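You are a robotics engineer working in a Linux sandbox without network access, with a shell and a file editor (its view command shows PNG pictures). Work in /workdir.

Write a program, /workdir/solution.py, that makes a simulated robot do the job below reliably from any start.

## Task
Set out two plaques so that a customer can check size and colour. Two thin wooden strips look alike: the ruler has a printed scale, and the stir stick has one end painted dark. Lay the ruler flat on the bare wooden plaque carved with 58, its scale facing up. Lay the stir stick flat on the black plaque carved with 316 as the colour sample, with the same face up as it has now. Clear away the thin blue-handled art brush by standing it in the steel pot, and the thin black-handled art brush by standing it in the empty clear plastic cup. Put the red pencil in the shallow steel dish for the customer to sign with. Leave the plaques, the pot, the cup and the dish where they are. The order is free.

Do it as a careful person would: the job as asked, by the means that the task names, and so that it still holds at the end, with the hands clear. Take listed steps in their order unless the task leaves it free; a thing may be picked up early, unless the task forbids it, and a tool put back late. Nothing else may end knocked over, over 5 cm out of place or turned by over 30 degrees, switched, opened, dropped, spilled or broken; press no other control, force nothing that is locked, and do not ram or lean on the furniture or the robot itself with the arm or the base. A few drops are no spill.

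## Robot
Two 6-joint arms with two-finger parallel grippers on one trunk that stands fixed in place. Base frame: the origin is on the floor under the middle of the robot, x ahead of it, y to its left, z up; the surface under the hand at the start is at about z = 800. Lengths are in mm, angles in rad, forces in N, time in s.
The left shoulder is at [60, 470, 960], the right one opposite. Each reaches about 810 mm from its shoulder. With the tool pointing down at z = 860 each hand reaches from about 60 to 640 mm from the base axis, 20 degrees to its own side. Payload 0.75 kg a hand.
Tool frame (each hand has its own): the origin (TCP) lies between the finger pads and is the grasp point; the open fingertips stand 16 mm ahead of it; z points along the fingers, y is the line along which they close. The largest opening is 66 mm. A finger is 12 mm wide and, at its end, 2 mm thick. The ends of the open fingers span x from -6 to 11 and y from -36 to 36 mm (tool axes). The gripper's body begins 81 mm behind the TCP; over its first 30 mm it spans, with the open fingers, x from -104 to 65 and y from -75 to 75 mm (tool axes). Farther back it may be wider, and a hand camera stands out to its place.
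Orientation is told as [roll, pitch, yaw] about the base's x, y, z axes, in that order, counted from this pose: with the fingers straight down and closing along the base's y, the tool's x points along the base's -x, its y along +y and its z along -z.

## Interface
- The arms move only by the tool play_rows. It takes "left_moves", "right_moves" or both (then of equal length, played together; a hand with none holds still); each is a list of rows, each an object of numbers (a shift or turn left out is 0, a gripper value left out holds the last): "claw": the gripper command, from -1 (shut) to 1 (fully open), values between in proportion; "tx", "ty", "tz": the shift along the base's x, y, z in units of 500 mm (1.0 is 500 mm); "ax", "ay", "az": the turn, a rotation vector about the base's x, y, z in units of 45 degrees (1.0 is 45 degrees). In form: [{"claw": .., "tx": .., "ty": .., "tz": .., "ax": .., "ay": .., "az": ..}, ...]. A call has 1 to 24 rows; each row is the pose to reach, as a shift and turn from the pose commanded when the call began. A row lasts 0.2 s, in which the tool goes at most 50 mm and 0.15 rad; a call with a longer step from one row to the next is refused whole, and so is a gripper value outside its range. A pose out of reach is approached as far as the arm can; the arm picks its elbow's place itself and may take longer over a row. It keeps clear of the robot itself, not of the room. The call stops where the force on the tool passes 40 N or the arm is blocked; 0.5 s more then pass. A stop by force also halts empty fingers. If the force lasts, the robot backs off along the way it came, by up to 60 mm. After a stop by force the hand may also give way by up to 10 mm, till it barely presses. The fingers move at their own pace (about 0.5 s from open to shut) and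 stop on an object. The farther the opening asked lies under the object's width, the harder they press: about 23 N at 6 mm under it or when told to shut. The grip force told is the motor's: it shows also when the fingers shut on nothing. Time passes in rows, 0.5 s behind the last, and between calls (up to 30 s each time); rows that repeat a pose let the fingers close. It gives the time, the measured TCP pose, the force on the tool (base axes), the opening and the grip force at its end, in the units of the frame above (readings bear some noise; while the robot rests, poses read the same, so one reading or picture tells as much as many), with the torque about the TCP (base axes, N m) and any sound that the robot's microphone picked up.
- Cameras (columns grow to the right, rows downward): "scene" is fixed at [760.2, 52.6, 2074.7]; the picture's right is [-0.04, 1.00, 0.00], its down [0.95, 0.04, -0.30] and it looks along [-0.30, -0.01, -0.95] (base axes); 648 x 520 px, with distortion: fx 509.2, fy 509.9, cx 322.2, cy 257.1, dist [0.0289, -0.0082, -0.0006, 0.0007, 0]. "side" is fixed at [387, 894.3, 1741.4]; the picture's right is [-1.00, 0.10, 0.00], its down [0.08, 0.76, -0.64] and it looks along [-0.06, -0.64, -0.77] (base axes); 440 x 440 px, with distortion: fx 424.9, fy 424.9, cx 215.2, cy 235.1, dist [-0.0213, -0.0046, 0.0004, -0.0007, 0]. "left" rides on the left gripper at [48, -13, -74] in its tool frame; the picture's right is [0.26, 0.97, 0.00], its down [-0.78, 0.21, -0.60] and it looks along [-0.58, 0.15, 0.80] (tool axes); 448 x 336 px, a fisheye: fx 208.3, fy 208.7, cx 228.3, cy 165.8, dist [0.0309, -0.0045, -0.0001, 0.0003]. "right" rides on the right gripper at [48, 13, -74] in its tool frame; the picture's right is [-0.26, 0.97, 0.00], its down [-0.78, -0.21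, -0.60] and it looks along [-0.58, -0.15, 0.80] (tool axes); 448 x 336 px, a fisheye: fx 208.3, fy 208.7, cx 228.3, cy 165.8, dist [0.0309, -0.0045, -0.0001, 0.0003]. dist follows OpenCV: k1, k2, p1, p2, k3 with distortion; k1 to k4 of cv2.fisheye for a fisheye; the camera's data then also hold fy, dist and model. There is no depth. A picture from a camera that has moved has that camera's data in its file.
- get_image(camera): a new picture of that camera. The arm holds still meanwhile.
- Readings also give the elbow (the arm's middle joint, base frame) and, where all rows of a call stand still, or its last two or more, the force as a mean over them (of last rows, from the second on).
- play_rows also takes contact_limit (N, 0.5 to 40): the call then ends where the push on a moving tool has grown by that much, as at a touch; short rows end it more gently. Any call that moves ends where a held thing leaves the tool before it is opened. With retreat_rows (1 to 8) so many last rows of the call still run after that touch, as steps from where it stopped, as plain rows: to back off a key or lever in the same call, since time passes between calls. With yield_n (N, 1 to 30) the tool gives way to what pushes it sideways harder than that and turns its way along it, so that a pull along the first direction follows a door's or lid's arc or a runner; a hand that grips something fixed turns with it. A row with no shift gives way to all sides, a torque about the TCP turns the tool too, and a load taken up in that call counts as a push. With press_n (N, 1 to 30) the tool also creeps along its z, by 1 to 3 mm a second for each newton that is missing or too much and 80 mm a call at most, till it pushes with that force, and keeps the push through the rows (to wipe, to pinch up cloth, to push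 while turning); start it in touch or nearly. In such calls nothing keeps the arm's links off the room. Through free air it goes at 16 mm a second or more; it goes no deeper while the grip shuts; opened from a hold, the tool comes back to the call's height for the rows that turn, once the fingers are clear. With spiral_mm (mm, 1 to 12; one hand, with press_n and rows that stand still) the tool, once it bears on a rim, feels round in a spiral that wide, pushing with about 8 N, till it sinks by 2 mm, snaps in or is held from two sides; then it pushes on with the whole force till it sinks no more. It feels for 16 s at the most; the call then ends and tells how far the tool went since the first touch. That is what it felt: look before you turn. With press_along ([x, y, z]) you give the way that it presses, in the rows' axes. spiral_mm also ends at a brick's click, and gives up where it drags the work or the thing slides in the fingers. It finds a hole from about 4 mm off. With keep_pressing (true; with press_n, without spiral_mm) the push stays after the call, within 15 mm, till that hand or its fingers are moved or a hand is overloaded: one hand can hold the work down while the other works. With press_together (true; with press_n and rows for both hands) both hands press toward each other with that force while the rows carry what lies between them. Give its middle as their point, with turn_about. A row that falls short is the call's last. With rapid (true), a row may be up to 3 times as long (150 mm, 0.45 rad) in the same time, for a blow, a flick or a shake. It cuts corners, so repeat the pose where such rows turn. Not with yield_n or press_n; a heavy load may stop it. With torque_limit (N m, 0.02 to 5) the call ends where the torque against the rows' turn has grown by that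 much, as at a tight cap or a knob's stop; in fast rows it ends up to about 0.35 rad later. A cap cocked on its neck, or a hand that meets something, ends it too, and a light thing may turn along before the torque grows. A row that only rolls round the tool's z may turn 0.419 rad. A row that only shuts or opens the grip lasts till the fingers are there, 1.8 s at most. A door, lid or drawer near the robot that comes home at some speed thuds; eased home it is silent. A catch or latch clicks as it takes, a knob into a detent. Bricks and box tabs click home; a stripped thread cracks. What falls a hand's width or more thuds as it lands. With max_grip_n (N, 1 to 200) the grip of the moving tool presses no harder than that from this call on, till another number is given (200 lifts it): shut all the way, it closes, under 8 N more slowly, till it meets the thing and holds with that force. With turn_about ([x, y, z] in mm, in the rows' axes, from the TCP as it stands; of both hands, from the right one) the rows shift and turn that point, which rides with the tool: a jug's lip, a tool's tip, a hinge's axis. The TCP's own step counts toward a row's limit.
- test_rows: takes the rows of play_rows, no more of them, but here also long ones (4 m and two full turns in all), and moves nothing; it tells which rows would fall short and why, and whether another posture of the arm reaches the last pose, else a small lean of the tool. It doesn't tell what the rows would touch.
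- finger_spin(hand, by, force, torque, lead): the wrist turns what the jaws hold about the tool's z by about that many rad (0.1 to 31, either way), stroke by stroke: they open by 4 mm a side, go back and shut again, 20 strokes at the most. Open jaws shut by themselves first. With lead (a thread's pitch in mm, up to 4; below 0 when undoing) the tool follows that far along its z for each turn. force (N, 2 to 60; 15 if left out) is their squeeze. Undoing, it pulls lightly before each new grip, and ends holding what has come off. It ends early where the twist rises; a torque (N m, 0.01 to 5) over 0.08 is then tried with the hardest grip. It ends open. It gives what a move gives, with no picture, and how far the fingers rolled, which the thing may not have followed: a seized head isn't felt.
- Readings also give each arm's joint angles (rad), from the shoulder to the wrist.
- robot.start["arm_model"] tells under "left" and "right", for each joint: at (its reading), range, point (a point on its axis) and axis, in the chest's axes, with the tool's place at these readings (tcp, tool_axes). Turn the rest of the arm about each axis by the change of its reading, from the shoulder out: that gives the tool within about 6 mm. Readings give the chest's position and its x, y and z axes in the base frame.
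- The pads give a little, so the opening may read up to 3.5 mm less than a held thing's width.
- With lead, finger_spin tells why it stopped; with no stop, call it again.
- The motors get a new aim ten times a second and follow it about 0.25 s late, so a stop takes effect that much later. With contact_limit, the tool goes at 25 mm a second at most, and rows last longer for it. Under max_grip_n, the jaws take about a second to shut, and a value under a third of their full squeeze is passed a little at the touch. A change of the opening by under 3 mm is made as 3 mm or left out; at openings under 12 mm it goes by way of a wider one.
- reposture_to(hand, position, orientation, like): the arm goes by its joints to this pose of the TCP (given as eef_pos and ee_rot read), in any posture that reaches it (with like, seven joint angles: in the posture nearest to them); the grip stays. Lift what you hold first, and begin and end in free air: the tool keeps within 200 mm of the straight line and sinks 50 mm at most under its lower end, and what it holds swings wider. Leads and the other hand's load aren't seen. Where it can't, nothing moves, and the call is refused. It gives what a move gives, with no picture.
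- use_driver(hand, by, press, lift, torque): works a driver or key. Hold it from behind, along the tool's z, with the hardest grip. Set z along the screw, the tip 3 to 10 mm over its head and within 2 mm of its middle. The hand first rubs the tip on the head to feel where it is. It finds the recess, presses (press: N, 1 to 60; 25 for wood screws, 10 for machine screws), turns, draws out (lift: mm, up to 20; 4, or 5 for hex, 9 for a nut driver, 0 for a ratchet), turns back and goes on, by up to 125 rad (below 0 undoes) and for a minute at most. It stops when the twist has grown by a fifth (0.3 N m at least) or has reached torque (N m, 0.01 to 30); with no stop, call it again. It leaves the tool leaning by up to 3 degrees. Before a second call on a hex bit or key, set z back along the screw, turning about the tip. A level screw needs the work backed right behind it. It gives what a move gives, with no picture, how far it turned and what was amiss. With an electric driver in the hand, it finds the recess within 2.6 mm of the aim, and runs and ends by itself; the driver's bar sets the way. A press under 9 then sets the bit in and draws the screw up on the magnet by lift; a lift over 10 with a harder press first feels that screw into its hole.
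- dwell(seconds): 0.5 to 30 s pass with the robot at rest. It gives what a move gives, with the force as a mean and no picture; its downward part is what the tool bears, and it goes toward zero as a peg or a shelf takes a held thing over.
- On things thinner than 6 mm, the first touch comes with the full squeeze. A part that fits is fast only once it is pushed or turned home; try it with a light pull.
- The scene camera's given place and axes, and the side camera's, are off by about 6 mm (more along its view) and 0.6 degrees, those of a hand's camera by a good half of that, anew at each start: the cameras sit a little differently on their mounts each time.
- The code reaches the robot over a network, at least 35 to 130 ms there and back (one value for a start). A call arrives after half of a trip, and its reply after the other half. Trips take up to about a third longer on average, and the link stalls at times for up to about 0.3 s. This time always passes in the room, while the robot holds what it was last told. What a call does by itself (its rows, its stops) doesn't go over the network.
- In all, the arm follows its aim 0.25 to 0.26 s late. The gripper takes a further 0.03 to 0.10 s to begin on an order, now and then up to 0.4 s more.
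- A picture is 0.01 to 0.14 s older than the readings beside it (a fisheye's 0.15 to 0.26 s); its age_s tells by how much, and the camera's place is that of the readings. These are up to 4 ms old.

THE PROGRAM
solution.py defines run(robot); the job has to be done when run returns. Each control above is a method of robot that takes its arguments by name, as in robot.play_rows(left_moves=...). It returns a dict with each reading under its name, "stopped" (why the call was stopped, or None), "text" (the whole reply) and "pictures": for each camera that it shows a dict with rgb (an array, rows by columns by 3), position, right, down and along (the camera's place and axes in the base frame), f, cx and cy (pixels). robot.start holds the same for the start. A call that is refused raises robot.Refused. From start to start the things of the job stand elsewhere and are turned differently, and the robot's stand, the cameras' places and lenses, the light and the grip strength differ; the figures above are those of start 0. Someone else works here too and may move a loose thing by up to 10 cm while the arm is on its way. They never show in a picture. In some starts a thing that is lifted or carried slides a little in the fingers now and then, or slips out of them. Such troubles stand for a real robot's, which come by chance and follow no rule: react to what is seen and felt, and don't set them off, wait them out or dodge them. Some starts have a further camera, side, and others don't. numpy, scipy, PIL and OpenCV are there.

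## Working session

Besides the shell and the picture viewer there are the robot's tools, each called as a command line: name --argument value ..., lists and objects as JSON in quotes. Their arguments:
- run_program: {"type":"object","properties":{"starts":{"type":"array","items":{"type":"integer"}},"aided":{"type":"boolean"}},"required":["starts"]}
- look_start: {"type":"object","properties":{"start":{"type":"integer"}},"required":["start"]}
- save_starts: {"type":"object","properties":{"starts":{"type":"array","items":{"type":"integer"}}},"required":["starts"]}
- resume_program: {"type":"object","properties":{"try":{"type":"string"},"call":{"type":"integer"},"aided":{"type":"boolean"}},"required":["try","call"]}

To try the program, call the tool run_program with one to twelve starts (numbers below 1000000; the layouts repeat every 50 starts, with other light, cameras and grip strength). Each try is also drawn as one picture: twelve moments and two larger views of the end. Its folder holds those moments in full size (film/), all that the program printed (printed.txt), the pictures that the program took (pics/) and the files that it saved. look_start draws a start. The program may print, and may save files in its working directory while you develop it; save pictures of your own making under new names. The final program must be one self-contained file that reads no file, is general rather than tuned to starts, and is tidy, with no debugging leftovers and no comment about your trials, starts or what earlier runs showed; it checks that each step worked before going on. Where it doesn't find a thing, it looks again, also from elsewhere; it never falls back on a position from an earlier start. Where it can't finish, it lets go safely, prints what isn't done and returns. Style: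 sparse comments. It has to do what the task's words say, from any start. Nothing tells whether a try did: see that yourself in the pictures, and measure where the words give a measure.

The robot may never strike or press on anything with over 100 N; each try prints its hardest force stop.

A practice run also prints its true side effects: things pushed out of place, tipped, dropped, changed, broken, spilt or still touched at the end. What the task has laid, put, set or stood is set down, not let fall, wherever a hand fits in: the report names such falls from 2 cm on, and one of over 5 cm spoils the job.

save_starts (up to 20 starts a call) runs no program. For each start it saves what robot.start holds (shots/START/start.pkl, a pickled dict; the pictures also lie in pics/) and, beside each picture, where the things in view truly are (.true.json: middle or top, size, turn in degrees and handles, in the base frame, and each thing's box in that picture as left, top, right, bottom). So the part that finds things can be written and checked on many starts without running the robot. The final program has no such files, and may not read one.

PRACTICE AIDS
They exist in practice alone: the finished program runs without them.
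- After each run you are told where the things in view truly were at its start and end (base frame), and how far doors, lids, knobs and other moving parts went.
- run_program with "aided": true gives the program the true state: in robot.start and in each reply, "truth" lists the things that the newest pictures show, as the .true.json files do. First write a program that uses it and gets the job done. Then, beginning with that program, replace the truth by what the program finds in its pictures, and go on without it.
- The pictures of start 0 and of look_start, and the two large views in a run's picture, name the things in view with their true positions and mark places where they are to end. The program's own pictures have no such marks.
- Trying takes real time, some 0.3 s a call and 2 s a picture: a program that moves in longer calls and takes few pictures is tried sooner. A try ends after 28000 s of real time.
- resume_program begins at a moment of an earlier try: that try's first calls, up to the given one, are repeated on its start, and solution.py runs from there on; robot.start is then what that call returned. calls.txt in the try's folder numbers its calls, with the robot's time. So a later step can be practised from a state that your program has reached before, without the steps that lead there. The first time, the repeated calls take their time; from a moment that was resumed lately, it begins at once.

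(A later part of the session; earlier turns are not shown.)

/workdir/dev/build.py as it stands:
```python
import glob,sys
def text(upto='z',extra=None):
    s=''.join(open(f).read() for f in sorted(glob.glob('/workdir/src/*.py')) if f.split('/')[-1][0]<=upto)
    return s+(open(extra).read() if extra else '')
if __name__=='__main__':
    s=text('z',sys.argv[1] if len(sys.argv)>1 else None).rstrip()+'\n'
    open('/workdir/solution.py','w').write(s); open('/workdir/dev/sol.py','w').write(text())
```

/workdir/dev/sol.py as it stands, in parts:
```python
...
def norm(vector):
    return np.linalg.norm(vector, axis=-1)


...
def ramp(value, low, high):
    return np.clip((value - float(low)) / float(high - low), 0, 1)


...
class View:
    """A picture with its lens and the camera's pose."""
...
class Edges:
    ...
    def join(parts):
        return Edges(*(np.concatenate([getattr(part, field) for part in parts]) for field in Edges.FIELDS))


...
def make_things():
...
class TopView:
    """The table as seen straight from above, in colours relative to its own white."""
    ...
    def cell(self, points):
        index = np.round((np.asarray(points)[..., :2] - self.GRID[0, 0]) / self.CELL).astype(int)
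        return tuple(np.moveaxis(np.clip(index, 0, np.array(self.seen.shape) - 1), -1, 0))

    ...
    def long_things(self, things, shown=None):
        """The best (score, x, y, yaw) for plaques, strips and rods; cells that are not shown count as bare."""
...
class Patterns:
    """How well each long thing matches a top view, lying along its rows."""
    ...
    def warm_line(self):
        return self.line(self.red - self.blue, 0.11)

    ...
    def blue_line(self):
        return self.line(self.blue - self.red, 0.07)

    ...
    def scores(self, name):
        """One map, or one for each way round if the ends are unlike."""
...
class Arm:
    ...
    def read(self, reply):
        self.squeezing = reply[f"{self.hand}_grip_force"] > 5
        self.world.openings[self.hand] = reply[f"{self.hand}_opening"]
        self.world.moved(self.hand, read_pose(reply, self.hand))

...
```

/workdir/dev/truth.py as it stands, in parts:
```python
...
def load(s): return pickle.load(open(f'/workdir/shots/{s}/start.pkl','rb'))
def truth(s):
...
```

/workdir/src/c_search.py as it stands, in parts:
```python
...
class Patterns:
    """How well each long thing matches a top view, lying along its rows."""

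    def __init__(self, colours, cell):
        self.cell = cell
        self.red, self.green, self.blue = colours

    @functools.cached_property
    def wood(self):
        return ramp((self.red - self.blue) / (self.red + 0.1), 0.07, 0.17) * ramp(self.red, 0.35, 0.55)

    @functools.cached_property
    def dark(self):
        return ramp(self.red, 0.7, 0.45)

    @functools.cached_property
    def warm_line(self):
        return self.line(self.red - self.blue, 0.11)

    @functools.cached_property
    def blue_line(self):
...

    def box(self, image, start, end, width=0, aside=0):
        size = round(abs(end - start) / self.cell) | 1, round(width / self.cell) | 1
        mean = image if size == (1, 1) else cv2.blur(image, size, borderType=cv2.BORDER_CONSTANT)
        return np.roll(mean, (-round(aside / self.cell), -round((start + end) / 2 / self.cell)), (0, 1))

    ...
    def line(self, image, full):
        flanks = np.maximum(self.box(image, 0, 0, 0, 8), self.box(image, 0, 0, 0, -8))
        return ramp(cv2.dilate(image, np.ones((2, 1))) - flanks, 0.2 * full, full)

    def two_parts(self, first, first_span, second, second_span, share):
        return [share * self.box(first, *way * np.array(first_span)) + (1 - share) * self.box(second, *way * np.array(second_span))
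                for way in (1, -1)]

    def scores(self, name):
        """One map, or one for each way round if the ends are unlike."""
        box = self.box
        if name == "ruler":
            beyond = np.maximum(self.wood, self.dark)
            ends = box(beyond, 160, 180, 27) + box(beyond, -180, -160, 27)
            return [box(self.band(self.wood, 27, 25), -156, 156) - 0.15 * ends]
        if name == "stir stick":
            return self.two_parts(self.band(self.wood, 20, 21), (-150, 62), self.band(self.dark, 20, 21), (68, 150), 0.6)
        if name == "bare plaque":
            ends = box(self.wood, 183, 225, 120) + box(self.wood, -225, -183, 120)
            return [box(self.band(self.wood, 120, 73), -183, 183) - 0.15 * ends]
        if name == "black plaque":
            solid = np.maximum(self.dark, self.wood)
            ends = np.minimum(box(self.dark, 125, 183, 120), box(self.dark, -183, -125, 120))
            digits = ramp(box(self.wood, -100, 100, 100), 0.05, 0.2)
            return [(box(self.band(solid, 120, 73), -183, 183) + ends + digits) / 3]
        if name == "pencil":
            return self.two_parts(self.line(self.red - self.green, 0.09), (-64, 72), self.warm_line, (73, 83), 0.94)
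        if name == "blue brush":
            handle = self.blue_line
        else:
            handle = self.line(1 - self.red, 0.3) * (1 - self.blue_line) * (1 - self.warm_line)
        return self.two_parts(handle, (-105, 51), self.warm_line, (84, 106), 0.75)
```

View /workdir/view/h.png

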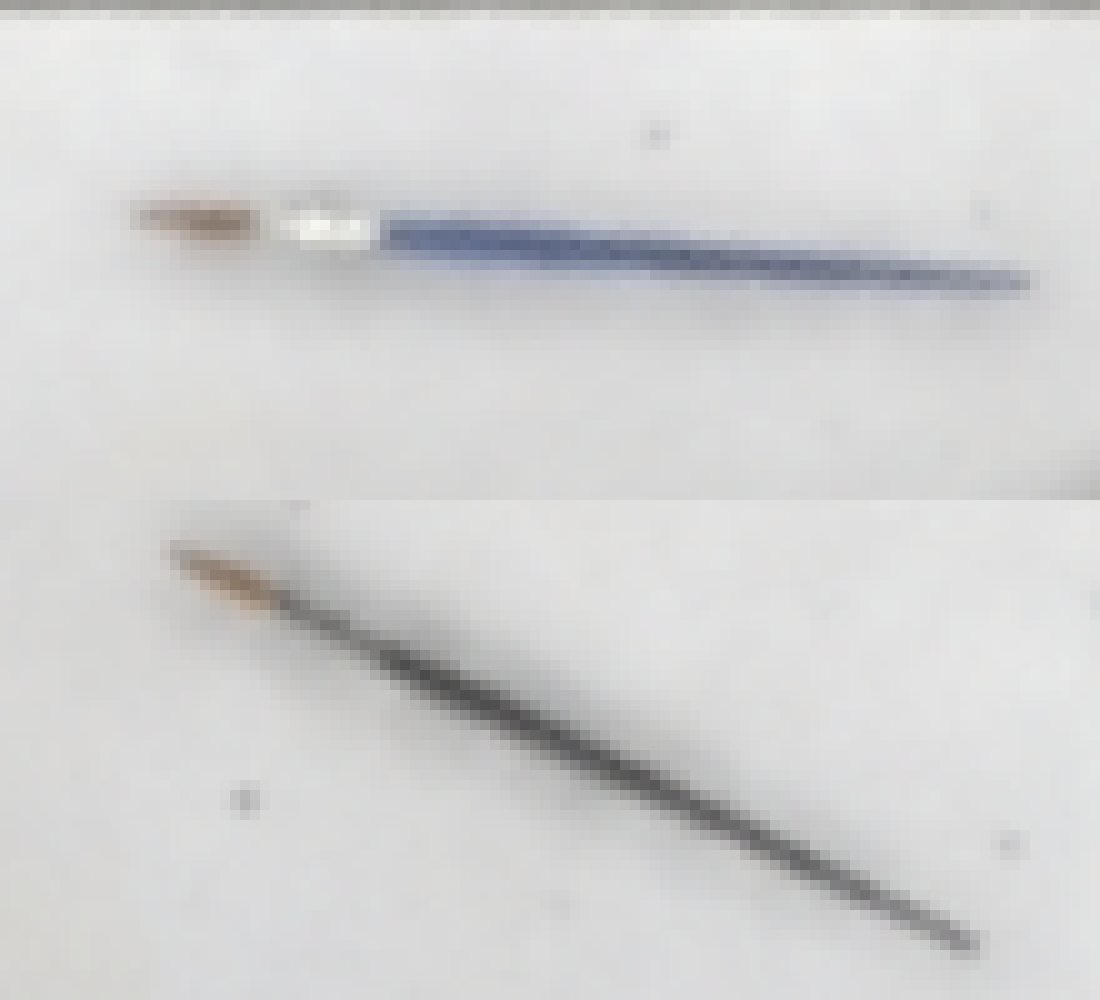

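```bash
cd /workdir/dev; export OMP_NUM_THREADS=1; cat > c4.py <<'E'
import pickle,sys
from sol import *
np.set_printoptions(linewidth=250,precision=2,suppress=True)
st,calls,_=pickle.load(open('/workdir/runs/012_start37/calls.pkl','rb'))
r=calls[2][2]; v=View(r['pictures']['scene']); top=TopView(v)
T=make_things()
print(top.long_things([T['blue brush']]))
rgb=top.rgb
layers = np.dstack([rgb, 0.4 * ramp(top.GRID[..., 0], 730, 790)]).astype(np.float32)
rows, columns = top.seen.shape
for degrees in (81,84,87,90):
    c, s = np.cos(np.radians(degrees)), np.sin(np.radians(degrees))
    size = np.array([abs(c) * rows + abs(s) * columns, abs(s) * rows + abs(c) * columns]).astype(int)
    back = np.array([[s, c, 0], [c, -s, 0]])
    back[:, 2] = np.array([columns, rows]) / 2 - back[:, :2] @ size / 2
    *colours, oor = cv2.split(cv2.warpAffine(layers, back, tuple(size.tolist()), flags=cv2.INTER_LINEAR | cv2.WARP_INVERSE_MAP, borderValue=(0.5,) * 4))
    p=Patterns(colours,2.5)
    for k,sc in enumerate(p.scores('blue brush')):
        _, t, _, spot = cv2.minMaxLoc(sc-oor); print(degrees,k,t,top.GRID[0, 0] + (back @ np.r_[spot, 1])[::-1] * 2.5)
        if degrees==87 and k==1:
            a,b=spot
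            print(p.warm_line[b-3:b+4,a-50:a-28]); print(p.blue_line[b-3:b+4,a-24:a+46:3])
            print((p.red-p.blue)[b-4:b+5,a-50:a-28])
E
python c4.py
```

```text
{'blue brush': (0.6444530487060547, np.float64(356.3996639286094), np.float64(397.3085718112527), np.float64(1.5184364492350666))}
81 0 0.32881277799606323 [349.71 328.78]
81 1 0.32881277799606323 [341.11 274.45]
84 0 0.6240633726119995 [356.47 395.04]
84 1 0.626968264579773 [350.72 340.34]
87 0 0.6444530487060547 [356.18 398.87]
87 1 0.6444530487060547 [353.3  343.95]
[[0.   0.   0.   0.   0.   0.   0.   0.   0.   0.   0.   0.   0.   0.   0.   0.   0.   0.   0.   0.   0.   0.  ]
 [0.   0.   0.   0.   0.   0.   0.   0.   0.   0.   0.   0.   0.   0.   0.   0.   0.   0.   0.   0.   0.   0.  ]
 [0.   0.   0.   0.   0.   0.   0.   0.   0.   0.   0.   0.   0.   0.   0.   0.   0.   0.   0.   0.   0.   0.  ]
 [0.   0.   0.   0.   0.   0.   0.   0.   0.   0.   0.   0.   0.   0.   0.   0.   0.   0.   0.   0.   0.   0.  ]
 [0.   0.   0.   0.   0.01 0.07 0.16 0.2  0.25 0.33 0.38 0.45 0.48 0.42 0.28 0.16 0.04 0.   0.   0.   0.   0.  ]
 [0.   0.   0.   0.   0.03 0.13 0.2  0.24 0.27 0.33 0.37 0.4  0.39 0.36 0.25 0.14 0.05 0.   0.   0.   0.   0.  ]
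 [0.   0.   0.   0.   0.   0.   0.   0.   0.   0.   0.   0.   0.   0.   0.   0.   0.   0.   0.   0.   0.   0.  ]]
[[0.   0.   0.   0.   0.   0.   0.   0.   0.   0.   0.   0.   0.   0.   0.   0.   0.   0.   0.   0.   0.   0.   0.   0.  ]
 [0.   0.   0.   0.   0.   0.   0.   0.   0.   0.   0.   0.   0.   0.   0.   0.   0.   0.   0.   0.   0.   0.   0.   0.  ]
 [0.   0.   0.   0.   0.   0.   0.   0.   0.   0.   0.   0.   0.07 0.06 0.16 0.3  0.27 0.24 0.3  0.4  0.35 0.25 0.11 0.  ]
 [0.   0.11 0.6  0.85 1.   0.96 1.   1.   1.   1.   1.   1.   1.   1.   1.   1.   0.9  0.89 0.9  0.74 0.55 0.41 0.23 0.  ]
 [0.   0.88 1.   1.   1.   1.   1.   1.   1.   0.95 0.97 0.94 0.76 0.85 0.76 0.66 0.46 0.4  0.45 0.28 0.15 0.1  0.02 0.  ]
 [0.   0.44 0.76 0.68 0.72 0.78 0.71 0.62 0.37 0.19 0.23 0.11 0.05 0.02 0.   0.   0.   0.   0.   0.   0.   0.   0.   0.  ]
 [0.   0.   0.   0.   0.   0.   0.   0.   0.   0.   0.   0.   0.   0.   0.   0.   0.   0.   0.   0.   0.   0.   0.   0.  ]]
[[-0.   -0.   -0.   -0.   -0.   -0.   -0.    0.    0.    0.    0.01  0.    0.    0.    0.    0.    0.   -0.   -0.   -0.   -0.   -0.  ]
 [ 0.   -0.   -0.01 -0.01 -0.   -0.    0.    0.01  0.01  0.01  0.01  0.01  0.01  0.01  0.01  0.01  0.    0.   -0.   -0.01 -0.   -0.  ]
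 [ 0.    0.   -0.   -0.   -0.    0.    0.01  0.02  0.02  0.02  0.03  0.03  0.03  0.03  0.02  0.02  0.01  0.01 -0.   -0.   -0.   -0.  ]
 [ 0.    0.    0.    0.    0.01  0.02  0.03  0.03  0.04  0.05  0.05  0.06  0.06  0.05  0.05  0.04  0.02  0.01  0.01  0.    0.    0.  ]
 [ 0.    0.    0.01  0.01  0.02  0.04  0.05  0.06  0.07  0.08  0.09  0.09  0.09  0.09  0.07  0.05  0.04  0.02  0.01  0.01  0.01  0.02]
 [-0.    0.    0.01  0.02  0.03  0.05  0.06  0.08  0.09  0.1   0.11  0.11  0.11  0.11  0.09  0.07  0.05  0.03  0.02  0.02  0.02  0.03]
 [-0.    0.    0.01  0.02  0.03  0.05  0.06  0.07  0.09  0.1   0.11  0.11  0.11  0.1   0.09  0.07  0.05  0.03  0.02  0.02  0.02  0.02]
 [ 0.    0.01  0.01  0.02  0.02  0.04  0.05  0.06  0.07  0.08  0.09  0.09  0.09  0.08  0.07  0.06  0.04  0.03  0.01  0.01  0.01  0.02]
 [ 0.    0.01  0.01  0.01  0.01  0.02  0.03  0.04  0.04  0.05  0.05  0.05  0.05  0.05  0.04  0.03  0.02  0.01  0.    0.    0.    0.01]]
90 0 0.3737533688545227 [352.5 357.5]
90 1 0.3737533688545227 [352.5 302.5]
```

```bash
cd /workdir/dev; export OMP_NUM_THREADS=1; cat truth.py; cat > way.py <<'E'
"""Margin between the right and the wrong way round for the rods."""
import pickle,sys,glob
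from sol import *
import sol
from truth import load,truth
def both(top,names):
    layers = top.rgb.astype(np.float32); rows, columns = top.seen.shape; out={n:[] for n in names}
    for degrees in np.arange(0,180,3.):
        c, s = np.cos(np.radians(degrees)), np.sin(np.radians(degrees))
        size = np.array([abs(c) * rows + abs(s) * columns, abs(s) * rows + abs(c) * columns]).astype(int)
        back = np.array([[s, c, 0], [c, -s, 0]]); back[:, 2] = np.array([columns, rows]) / 2 - back[:, :2] @ size / 2
        oor=cv2.warpAffine(0.4 * ramp(top.GRID[..., 0], 730, 790).astype(np.float32), back, tuple(size.tolist()), flags=cv2.INTER_LINEAR | cv2.WARP_INVERSE_MAP, borderValue=0.5)
        p=Patterns(cv2.split(cv2.warpAffine(layers, back, tuple(size.tolist()), flags=cv2.INTER_LINEAR | cv2.WARP_INVERSE_MAP, borderValue=(0.5,) * 4)),2.5)
        for n in names:
            for k,sc in enumerate(p.scores(n)):
                _, t, _, spot = cv2.minMaxLoc(sc-oor); out[n].append((t,*(top.GRID[0, 0] + (back @ np.r_[spot, 1])[::-1] * 2.5),degrees+180*k))
    return {n:np.array(v) for n,v in out.items()}
names=['blue brush','black brush','pencil']
res=[]
for s in range(int(sys.argv[1]),40,int(sys.argv[2])):
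    top=TopView(View(load(s)['pictures']['scene'])); T=truth(s); o=[]
    for n,v in both(top,names).items():
        good=(np.abs((v[:,3]-T[n]['yaw']+180)%360-180)<5)&(norm(v[:,1:3]-T[n]['centre'][:2])<35)
        wrong=(np.abs((v[:,3]-T[n]['yaw']+180)%360-180)>20)
        o+=[v[good,0].max(initial=0),v[wrong,0].max()]
    print(s,' '.join(f"{a:.2f}/{a-b:5.2f}  " for a,b in zip(o[::2],o[1::2])),flush=True)
E
(python way.py 0 2 > /tmp/a.txt & python way.py 1 2 > /tmp/b.txt; wait); sort -n /tmp/a.txt /tmp/b.txt
```

```text
import json,pickle,numpy as np,glob
def load(s): return pickle.load(open(f'/workdir/shots/{s}/start.pkl','rb'))
def truth(s):
    out={}
    for f in glob.glob(f'/workdir/shots/{s}/pics/*.true.json'):
        for t in json.load(open(f))['things']:
            n=t['name']
            out[(n,tuple(t['centre']))]=t
    res={}
    br=sorted([t for (n,_),t in out.items() if n=='art brush'],key=lambda t:t['centre'][1])
    for (n,_),t in out.items():
        if n!='art brush': res[n]=t
    for t in br: res['black brush' if t['centre'][1]<0 else 'blue brush']=t
    return res
if __name__=='__main__':
    T={s:truth(s) for s in range(40)}
    names=sorted({n for t in T.values() for n in t})
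    for n in names:
        a=np.array([t[n]['centre']+t[n]['size']+[t[n]['yaw'],t[n]['tilt']]+t[n]['foot_top_z'] for t in T.values() if n in t])
        print(n,len(a)); print('  min',a.min(0)); print('  max',a.max(0)); print('  yaw',sorted(a[:,6].astype(int).tolist()))
0 1.00/ 0.25   0.98/ 0.24   1.00/ 0.01  
1 0.88/ 0.14   0.92/ 0.17   0.98/ 0.02  
2 0.93/ 0.18   0.97/ 0.25   0.99/ 0.02  
3 0.80/ 0.11   0.65/ 0.12   0.99/ 0.03  
4 0.91/ 0.16   0.74/ 0.00   1.00/ 0.01  
5 0.61/ 0.00   0.79/ 0.10   0.83/ 0.00  
6 0.92/ 0.17   0.70/ 0.15   0.96/ 0.02  
7 1.00/ 0.25   0.62/ 0.08   0.81/ 0.01  
8 0.97/ 0.23   0.94/ 0.24   1.00/ 0.01  
9 0.84/ 0.10   0.94/ 0.20   0.99/ 0.01  
10 0.98/ 0.23   0.95/ 0.20   0.99/-0.00  
11 0.80/ 0.12   0.86/ 0.23   1.00/ 0.01  
12 0.75/ 0.01   0.81/ 0.15   0.95/ 0.01  
13 0.95/ 0.21   0.61/ 0.20   1.00/ 0.01  
14 1.00/ 0.25   0.95/ 0.21   1.00/ 0.00  
15 0.53/ 0.01   0.00/-0.61   0.81/ 0.01  
16 0.88/ 0.14   0.89/ 0.16   0.52/ 0.01  
17 0.94/ 0.19   0.84/ 0.09   0.87/ 0.01  
18 0.97/ 0.22   0.98/ 0.24   1.00/ 0.00  
19 1.00/ 0.25   0.67/ 0.00   0.78/ 0.02  
20 0.97/ 0.22   0.58/ 0.07   0.99/ 0.01  
21 0.84/ 0.09   0.97/ 0.22   0.98/ 0.01  
22 0.38/ 0.02   0.00/-0.52   0.99/ 0.02  
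23 1.00/ 0.25   0.89/ 0.14   1.00/ 0.02  
24 0.98/ 0.23   0.99/ 0.24   1.00/ 0.01  
25 0.81/ 0.08   0.75/ 0.00   0.99/ 0.02  
26 0.98/ 0.23   0.95/ 0.20   0.99/ 0.01  
27 1.00/ 0.25   0.97/ 0.22   0.99/ 0.01  
28 0.90/ 0.15   0.95/ 0.22   1.00/ 0.01  
29 0.94/ 0.19   0.87/ 0.12   1.00/ 0.01  
30 0.99/ 0.24   0.87/ 0.14   1.00/ 0.01  
31 0.99/ 0.24   1.00/ 0.25   1.00/ 0.00  
32 1.00/ 0.25   0.99/ 0.24   0.99/ 0.01  
33 0.90/ 0.15   0.96/ 0.22   1.00/ 0.03  
34 0.97/ 0.22   0.93/ 0.18   0.96/ 0.00  
35 0.89/ 0.14   0.85/ 0.14   0.99/ 0.01  
36 0.98/ 0.23   0.94/ 0.23   1.00/ 0.01  
37 0.57/ 0.00   0.86/ 0.12   0.91/-0.01  
38 0.94/ 0.19   0.93/ 0.21   0.95/ 0.00  
39 0.50/ 0.07   0.52/ 0.12   0.96/ 0.01  
```

```bash
cd /workdir/dev; export OMP_NUM_THREADS=1; cat > firsts.py <<'E'
import pickle,glob
out={}
for d in sorted(glob.glob('/workdir/runs/0*/calls.pkl')):
    n=d.split('/')[-2]
    if n<'008': continue
    st,calls,_=pickle.load(open(d,'rb'))
    for m,k,r in calls:
        if m=='get_image' and k['camera']=='scene':
            if 'truth' in r:
                T={t['name']:t for t in r['truth']}
                for t in r['truth']:
                    if t['name']=='art brush': T['black brush' if t['centre'][1]<0 else 'blue brush']=t
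                out[int(n.split('start')[1])]=(r['pictures']['scene'],T)
            break
pickle.dump(out,open('firsts.pkl','wb')); print(sorted(out))
E
python firsts.py
python - <<'E'
s=open('way.py').read()
s=s.replace("for s in range(int(sys.argv[1]),40,int(sys.argv[2])):\n    top=TopView(View(load(s)['pictures']['scene'])); T=truth(s); o=[]","F=pickle.load(open('firsts.pkl','rb'))\nfor s in sorted(F)[int(sys.argv[1])::int(sys.argv[2])]:\n    top=TopView(View(F[s][0])); T=F[s][1]; o=[]")
open('way.py','w').write(s)
E
(python way.py 0 2 > /tmp/a.txt & python way.py 1 2 > /tmp/b.txt; wait); sort -n /tmp/a.txt /tmp/b.txt > /tmp/old.txt
python - <<'E'
import re
p='/workdir/src/c_search.py'; s=open(p).read()
s=s.replace('''    def box(self, image, start''','''    @functools.cached_property
    def tuft(self):
        warm = ramp(self.red - self.blue, 0.03, 0.08)
        return cv2.dilate(warm * self.line(1 - self.blue, 0.25), np.ones((3, 1)))

    def box(self, image, start''')
s=s.replace("self.two_parts(handle, (-105, 51), self.warm_line, (84, 106), 0.75)","self.two_parts(handle, (-105, 51), self.tuft, (84, 106), 0.75)")
open(p,'w').write(s)
E
python build.py trace.py; (python way.py 0 2 > /tmp/a.txt & python way.py 1 2 > /tmp/b.txt; wait); sort -n /tmp/a.txt /tmp/b.txt > /tmp/new.txt; paste /tmp/old.txt /tmp/new.txt
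```

```text
[5, 8, 10, 13, 14, 15, 16, 17, 18, 19, 20, 21, 22, 23, 24, 25, 26, 27, 28, 29, 30, 31, 32, 33, 34, 35, 36, 37, 38, 39]
5 0.66/ 0.02   0.81/ 0.12   0.81/ 0.01  	5 0.85/ 0.21   0.93/ 0.24   0.81/ 0.01  
8 0.97/ 0.23   0.94/ 0.24   1.00/ 0.01  	8 0.99/ 0.25   0.94/ 0.25   1.00/ 0.01  
10 0.96/ 0.21   0.96/ 0.21   1.00/ 0.01  	10 1.00/ 0.25   1.00/ 0.25   1.00/ 0.01  
13 0.94/ 0.19   0.95/ 0.21   1.00/ 0.02  	13 1.00/ 0.25   0.98/ 0.24   1.00/ 0.02  
14 1.00/ 0.25   0.97/ 0.22   1.00/ 0.00  	14 1.00/ 0.25   1.00/ 0.25   1.00/ 0.00  
15 0.97/ 0.22   0.95/ 0.20   0.99/ 0.01  	15 1.00/ 0.25   1.00/ 0.25   0.99/ 0.01  
16 0.89/ 0.15   0.89/ 0.16   0.99/ 0.01  	16 0.99/ 0.25   0.97/ 0.24   0.99/ 0.01  
17 0.94/ 0.19   0.85/ 0.11   0.96/ 0.02  	17 1.00/ 0.25   0.99/ 0.25   0.96/ 0.02  
18 0.97/ 0.22   0.98/ 0.24   1.00/ 0.01  	18 1.00/ 0.24   0.99/ 0.25   1.00/ 0.01  
19 1.00/ 0.25   0.93/ 0.18   0.99/ 0.02  	19 1.00/ 0.25   0.99/ 0.25   0.99/ 0.02  
20 0.99/ 0.24   0.97/ 0.23   0.99/ 0.01  	20 1.00/ 0.25   0.98/ 0.25   0.99/ 0.01  
21 0.90/ 0.15   0.99/ 0.24   0.99/ 0.02  	21 0.75/ 0.00   0.98/ 0.23   0.99/ 0.02  
22 0.81/ 0.10   0.97/ 0.23   0.99/ 0.02  	22 0.95/ 0.24   0.75/ 0.00   0.99/ 0.02  
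23 1.00/ 0.25   0.93/ 0.18   1.00/ 0.01  	23 1.00/ 0.25   1.00/ 0.25   1.00/ 0.01  
24 0.99/ 0.24   0.99/ 0.24   1.00/ 0.01  	24 1.00/ 0.25   0.99/ 0.24   1.00/ 0.01  
25 0.82/ 0.09   0.98/ 0.23   0.99/ 0.02  	25 0.97/ 0.25   1.00/ 0.25   0.99/ 0.02  
26 0.96/ 0.22   0.96/ 0.21   0.99/ 0.01  	26 0.99/ 0.24   0.78/ 0.03   0.99/ 0.01  
27 1.00/ 0.25   0.97/ 0.23   0.99/ 0.01  	27 1.00/ 0.25   0.99/ 0.24   0.99/ 0.01  
28 0.93/ 0.18   0.94/ 0.20   1.00/ 0.00  	28 0.87/ 0.12   0.98/ 0.25   1.00/ 0.00  
29 0.92/ 0.17   0.86/ 0.11   1.00/ 0.01  	29 0.98/ 0.23   1.00/ 0.25   1.00/ 0.01  
30 0.98/ 0.23   0.99/ 0.25   1.00/ 0.01  	30 1.00/ 0.25   0.99/ 0.25   1.00/ 0.01  
31 0.99/ 0.24   1.00/ 0.25   1.00/ 0.00  	31 1.00/ 0.25   0.98/ 0.23   1.00/ 0.00  
32 1.00/ 0.25   0.99/ 0.24   0.99/ 0.01  	32 1.00/ 0.25   1.00/ 0.25   0.99/ 0.01  
33 0.88/ 0.15   0.96/ 0.22   1.00/ 0.02  	33 0.97/ 0.24   0.97/ 0.24   1.00/ 0.02  
34 0.97/ 0.22   0.95/ 0.20   0.97/ 0.01  	34 1.00/ 0.25   0.85/ 0.10   0.97/ 0.01  
35 0.93/ 0.18   0.84/ 0.16   0.99/ 0.02  	35 0.82/ 0.07   0.91/ 0.23   0.99/ 0.02  
36 0.99/ 0.24   0.94/ 0.22   1.00/ 0.01  	36 1.00/ 0.25   0.96/ 0.25   1.00/ 0.01  
37 0.64/ 0.00   0.87/ 0.14   0.96/ 0.01  	37 0.86/ 0.22   0.98/ 0.25   0.96/ 0.01  
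38 0.93/ 0.18   0.94/ 0.22   1.00/ 0.01  	38 1.00/ 0.25   0.97/ 0.24   1.00/ 0.01  
39 0.52/ 0.11   0.84/ 0.14   0.96/ 0.02  	39 0.64/ 0.23   0.93/ 0.23   0.96/ 0.02  
```

```bash
cd /workdir/dev; export OMP_NUM_THREADS=1; cat > c3.py <<'E'
import pickle,sys
from sol import *
F=pickle.load(open('firsts.pkl','rb')); out=[]
for a in sys.argv[1:]:
    s,n=a.split(':'); pic,T=F[int(s)]; top=TopView(View(pic)); t=T[n+' brush']
    i,j=top.cell(t['centre']); c=np.pad(top.rgb,((60,60),(60,60),(0,0)))[i+60-28:i+60+28,j+60-56:j+60+56]
    out.append(cv2.resize((np.clip(c*220,0,255)).astype(np.uint8)[...,::-1],(672,336),interpolation=cv2.INTER_NEAREST))
cv2.imwrite('/workdir/view/h.png',np.vstack([np.hstack(out[i:i+2]) for i in range(0,len(out),2)]))
E
python c3.py 21:blue 22:black 26:black 39:blue 35:blue 5:blue
```

```text
(no output)
```

View /workdir/view/h.png

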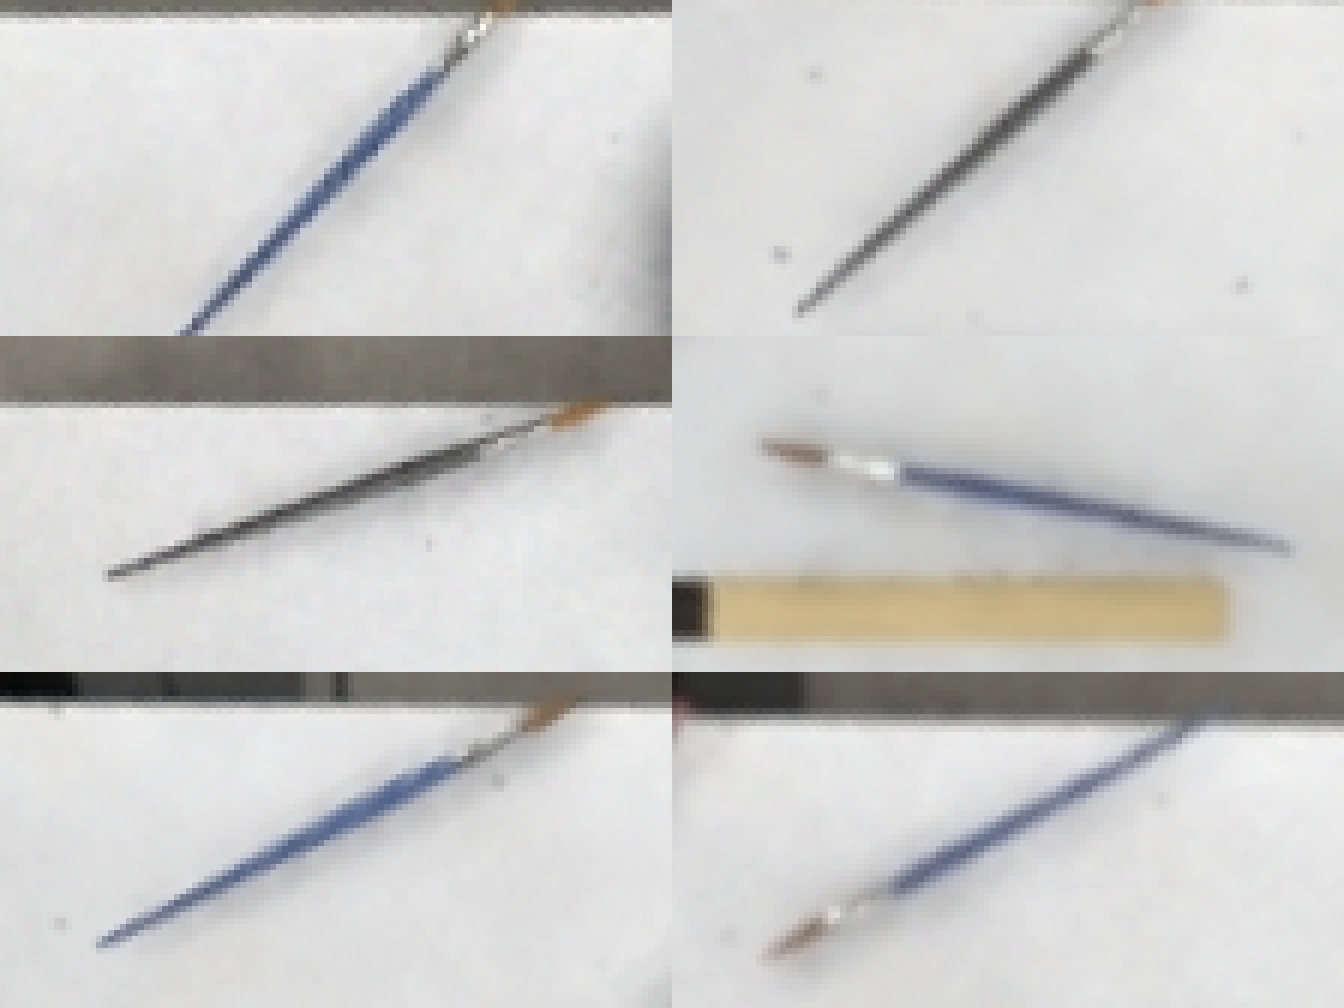

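```bash
cd /workdir/dev; export OMP_NUM_THREADS=1; python - <<'E'
p='/workdir/src/c_search.py'; s=open(p).read()
a=s.index("    @functools.cached_property\n    def warm_line"); b=s.index("    def box(self, image, start")
s=s[:a]+'''    @functools.cached_property
    def dark_line(self):
        return self.line(1 - self.green, 0.27)

    @functools.cached_property
    def warm_line(self):
        return self.tinted_line(self.red - self.blue, 0.11)

    @functools.cached_property
    def blue_line(self):
        return self.tinted_line(self.blue - self.red, 0.07)

'''+s[b:]
s=s.replace('''    def two_parts(''','''    def tinted_line(self, tint, full):
        """Where the camera smears colours, such a line shows only as a dark one within a patch of its tint."""
        return np.maximum(self.line(tint, full), self.dark_line * ramp(tint, 0.3 * full, 0.75 * full))

    def two_parts(''')
a=s.index('        if name == "pencil":')
s=s[:a]+'''        tip = cv2.dilate(self.warm_line, np.ones((3, 1)))
        if name == "pencil":
            return self.two_parts(self.tinted_line(self.red - self.green, 0.09), (-64, 72), tip, (73, 83), 0.94)
        handle = self.blue_line if name == "blue brush" else self.dark_line * (1 - self.blue_line) * (1 - self.warm_line)
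        return self.two_parts(handle, (-105, 51), tip, (84, 106), 0.75)

'''
open(p,'w').write(s)
E
python build.py trace.py; (python way.py 0 2 > /tmp/a.txt & python way.py 1 2 > /tmp/b.txt; wait); sort -n /tmp/a.txt /tmp/b.txt > /tmp/new.txt; paste /tmp/old.txt /tmp/new.txt
```

```text
5 0.66/ 0.02   0.81/ 0.12   0.81/ 0.01  	5 0.84/ 0.17   0.94/ 0.22   0.99/ 0.01  
8 0.97/ 0.23   0.94/ 0.24   1.00/ 0.01  	8 0.99/ 0.24   0.94/ 0.24   1.00/ 0.01  
10 0.96/ 0.21   0.96/ 0.21   1.00/ 0.01  	10 1.00/ 0.25   0.98/ 0.23   1.00/ 0.00  
13 0.94/ 0.19   0.95/ 0.21   1.00/ 0.02  	13 1.00/ 0.25   0.99/ 0.24   1.00/ 0.01  
14 1.00/ 0.25   0.97/ 0.22   1.00/ 0.00  	14 1.00/ 0.25   1.00/ 0.25   1.00/ 0.00  
15 0.97/ 0.22   0.95/ 0.20   0.99/ 0.01  	15 1.00/ 0.25   1.00/ 0.25   1.00/ 0.00  
16 0.89/ 0.15   0.89/ 0.16   0.99/ 0.01  	16 0.98/ 0.24   0.97/ 0.23   0.99/ 0.01  
17 0.94/ 0.19   0.85/ 0.11   0.96/ 0.02  	17 1.00/ 0.25   0.99/ 0.24   1.00/ 0.00  
18 0.97/ 0.22   0.98/ 0.24   1.00/ 0.01  	18 1.00/ 0.25   0.96/ 0.25   1.00/ 0.01  
19 1.00/ 0.25   0.93/ 0.18   0.99/ 0.02  	19 1.00/ 0.25   0.98/ 0.23   1.00/ 0.00  
20 0.99/ 0.24   0.97/ 0.23   0.99/ 0.01  	20 1.00/ 0.25   0.98/ 0.25   1.00/ 0.00  
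21 0.90/ 0.15   0.99/ 0.24   0.99/ 0.02  	21 0.96/ 0.21   1.00/ 0.25   1.00/ 0.01  
22 0.81/ 0.10   0.97/ 0.23   0.99/ 0.02  	22 0.95/ 0.24   0.98/ 0.23   1.00/ 0.03  
23 1.00/ 0.25   0.93/ 0.18   1.00/ 0.01  	23 1.00/ 0.25   1.00/ 0.25   1.00/ 0.00  
24 0.99/ 0.24   0.99/ 0.24   1.00/ 0.01  	24 1.00/ 0.25   0.99/ 0.24   1.00/ 0.00  
25 0.82/ 0.09   0.98/ 0.23   0.99/ 0.02  	25 0.99/ 0.25   0.99/ 0.24   1.00/ 0.01  
26 0.96/ 0.22   0.96/ 0.21   0.99/ 0.01  	26 1.00/ 0.25   1.00/ 0.25   0.99/ 0.00  
27 1.00/ 0.25   0.97/ 0.23   0.99/ 0.01  	27 1.00/ 0.25   0.99/ 0.25   0.99/ 0.01  
28 0.93/ 0.18   0.94/ 0.20   1.00/ 0.00  	28 1.00/ 0.25   0.98/ 0.25   1.00/ 0.00  
29 0.92/ 0.17   0.86/ 0.11   1.00/ 0.01  	29 0.97/ 0.22   0.98/ 0.20   1.00/ 0.01  
30 0.98/ 0.23   0.99/ 0.25   1.00/ 0.01  	30 1.00/ 0.25   0.99/ 0.25   1.00/ 0.00  
31 0.99/ 0.24   1.00/ 0.25   1.00/ 0.00  	31 1.00/ 0.25   1.00/ 0.25   1.00/ 0.00  
32 1.00/ 0.25   0.99/ 0.24   0.99/ 0.01  	32 1.00/ 0.25   1.00/ 0.25   0.99/ 0.02  
33 0.88/ 0.15   0.96/ 0.22   1.00/ 0.02  	33 0.95/ 0.21   0.96/ 0.23   1.00/ 0.01  
34 0.97/ 0.22   0.95/ 0.20   0.97/ 0.01  	34 0.99/ 0.24   0.95/ 0.20   0.99/ 0.00  
35 0.93/ 0.18   0.84/ 0.16   0.99/ 0.02  	35 0.98/ 0.23   0.87/ 0.19   1.00/ 0.01  
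36 0.99/ 0.24   0.94/ 0.22   1.00/ 0.01  	36 1.00/ 0.25   0.97/ 0.25   1.00/ 0.01  
37 0.64/ 0.00   0.87/ 0.14   0.96/ 0.01  	37 0.88/ 0.18   0.98/ 0.23   0.98/ 0.01  
38 0.93/ 0.18   0.94/ 0.22   1.00/ 0.01  	38 1.00/ 0.25   0.97/ 0.24   1.00/ 0.00  
39 0.52/ 0.11   0.84/ 0.14   0.96/ 0.02  	39 0.87/ 0.21   0.92/ 0.18   0.97/ 0.00  
```

```bash
cd /workdir/dev; export OMP_NUM_THREADS=1; python - <<'E'
import pickle,cv2,numpy as np
out=[]
for run,i in (('012_start30',63),('012_start32',60)):
    st,calls,ims=pickle.load(open('/workdir/runs/'+run+'/calls.pkl','rb'))
    raw=cv2.resize(list(calls[i-1][2]['pictures'].values())[0]['rgb'][...,::-1],None,fx=2,fy=2,interpolation=cv2.INTER_CUBIC)
    out.append(np.hstack([cv2.imdecode(ims[i],1)[:,150:800],raw[:,150:800]]))
cv2.imwrite('/workdir/view/h.png',np.vstack(out))
E
grep -n "^\[6[0-3]\] look" ../runs/012_start30/log.txt ../runs/012_start32/log.txt | cut -c1-250
```

```text
../runs/012_start30/log.txt:76:[63] look left all:42/61 blackpl:9/9 pencil:26/45 e:6/6 nearedg:7/7  dl [ 0.9 -0.1  0.1][-0.  -0.1 -0.2]
../runs/012_start32/log.txt:73:[60] look left all:39/58 pencil:25/45 e:6/6 nearedg:13/13  dl [ 0.8 -0.1 -1.3][-0.3 -0.2 -0.1]
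```

View /workdir/view/h.png

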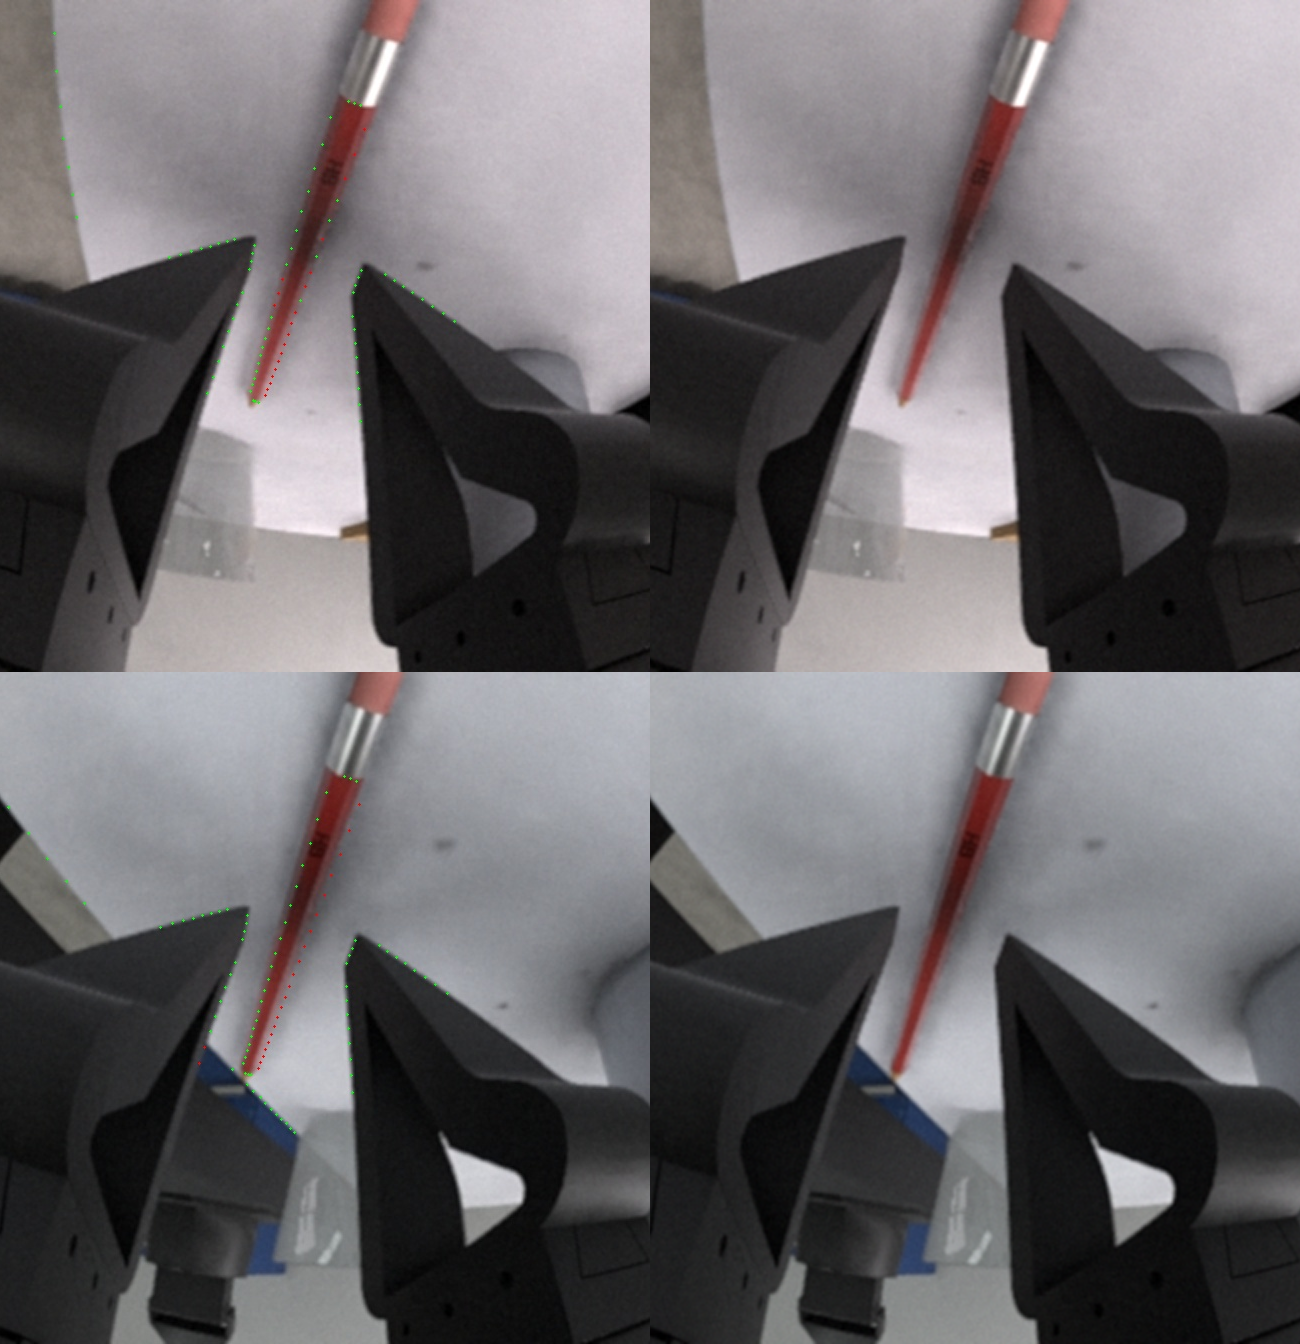

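```bash
cd /workdir/dev; export OMP_NUM_THREADS=1; python - <<'E'
import pickle,cv2,numpy as np
for run,i in (('011_start24',14),('012_start31',129),('012_start32',95),('012_start37',62)):
    st,calls,ims=pickle.load(open('/workdir/runs/'+run+'/calls.pkl','rb'))
    print('==',run)
    for j in range(i-4,i):
        n,k,r=calls[j]
        if n!='play_rows': continue
        h='left' if 'left_moves' in k else 'right'
        print(j+1,len(k[h+'_moves']),'press' in str(k),r['clock'],r[h+'_eef_pos'],r[h+'_ee_rot'],r[h+'_force'],r[h+'_opening'],r[h+'_grip_force'],r['stopped'])
    print([l for l in r['text'].split('\n') if not l.startswith(('left','right','chest','truth'))])
E
grep -h "PICK" ../runs/011_start24/log.txt | head -1;  grep -h "PICK" ../runs/012_start31/log.txt | tail -2; ls ../runs/012_start31; grep -ri "hardest" ../runs/012_start31/*.txt ../runs/012_start37/*.txt | head
```

```text
== 011_start24
12 3 False 22.7 [469.8, -554.3, 816.7] [-0.026, 0.035, -1.689] [-2.6, -0.5, 5.1] 49.9 0.1 None
13 4 True 24.1 [470.1, -554.4, 816.5] [-0.025, 0.035, -1.689] [-5.6, 0.7, 13.1] 50.5 1.2 None
14 3 True 24.9 [469.4, -554.2, 816.4] [-0.028, 0.033, -1.688] [-3.6, 1.5, 0.1] 32.9 32.9 stopped in row 1 (right hand): the force on the tool passed its limit at 40 N (the readings are from after the stop); the commanded pose is now the measured one
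['clock: 24.9', 'stops so far: 1, the hardest at 40 N', 'stopped in row 1 (right hand): the force on the tool passed its limit at 40 N (the readings are from after the stop); the commanded pose is now the measured one']
== 012_start31
126 3 False 190.5 [284.5, -506.8, 817.0] [-0.045, -0.012, -0.904] [2.0, -0.5, 7.6] 27.7 0.1 None
127 4 True 191.9 [284.5, -506.9, 816.0] [-0.047, -0.014, -0.906] [2.5, -0.4, 18.1] 27.5 0.0 None
128 4 True 193.3 [284.5, -506.9, 816.0] [-0.045, -0.014, -0.906] [3.2, 0.2, 9.0] 27.5 0.0 None
129 3 True 194.2 [285.7, -506.0, 816.1] [-0.035, -0.012, -0.911] [-1.0, 1.7, 1.0] 19.6 0.1 stopped in row 1 (right hand): the force on the tool passed its limit at 40 N (the readings are from after the stop); the commanded pose is now the measured one
['clock: 194.2', 'stops so far: 1, the hardest at 40 N', 'stopped in row 1 (right hand): the force on the tool passed its limit at 40 N (the readings are from after the stop); the commanded pose is now the measured one']
== 012_start32
93 3 False 140.7 [304.3, 229.0, 816.5] [0.014, -0.033, 0.833] [-2.2, 1.1, 5.1] 27.7 0.1 None
94 4 True 142.1 [304.3, 229.1, 815.8] [0.014, -0.033, 0.834] [-1.2, 1.6, 14.9] 28.1 1.3 None
95 3 True 143.0 [304.0, 229.4, 815.8] [0.014, -0.03, 0.84] [-3.1, 4.3, -0.4] 11.4 0.1 stopped in row 1 (left hand): the force on the tool passed its limit at 40 N (the readings are from after the stop); the commanded pose is now the measured one
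['clock: 143.0', 'stops so far: 1, the hardest at 40 N', 'stopped in row 1 (left hand): the force on the tool passed its limit at 40 N (the readings are from after the stop); the commanded pose is now the measured one']
== 012_start37
60 3 False 91.2 [374.8, 9.9, 816.7] [0.037, -0.021, -1.888] [-4.6, 5.9, 3.9] 25.8 0.2 None
61 4 True 92.6 [375.3, 9.7, 816.4] [0.04, -0.023, -1.887] [-1.8, 1.6, 12.3] 26.6 1.9 None
62 3 True 93.5 [373.5, 9.9, 816.2] [0.033, -0.022, -1.894] [-4.5, 4.9, -0.6] 9.0 0.0 stopped in row 1 (left hand): the force on the tool passed its limit at 40 N (the readings are from after the stop); the commanded pose is now the measured one
['clock: 93.5', 'stops so far: 1, the hardest at 40 N', 'stopped in row 1 (left hand): the force on the tool passed its limit at 40 N (the readings are from after the stop); the commanded pose is now the measured one']
[3] PICK ruler>bare plaque right cost 2 spot 0 pitch 0 flip 1 goal [ 0.  10.  27.3]
[120] PICK black brush>cup right cost 1 spot 45 pitch 0 flip 1 goal [-44.6  11.9 101. ]
[133] PICK black brush>cup right cost 1 spot 45 pitch 0 flip 1 goal [-44.6  11.9 101. ]
calls.pkl
calls.txt
film
film.png
log.txt
pics
printed.txt
solution.py
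```

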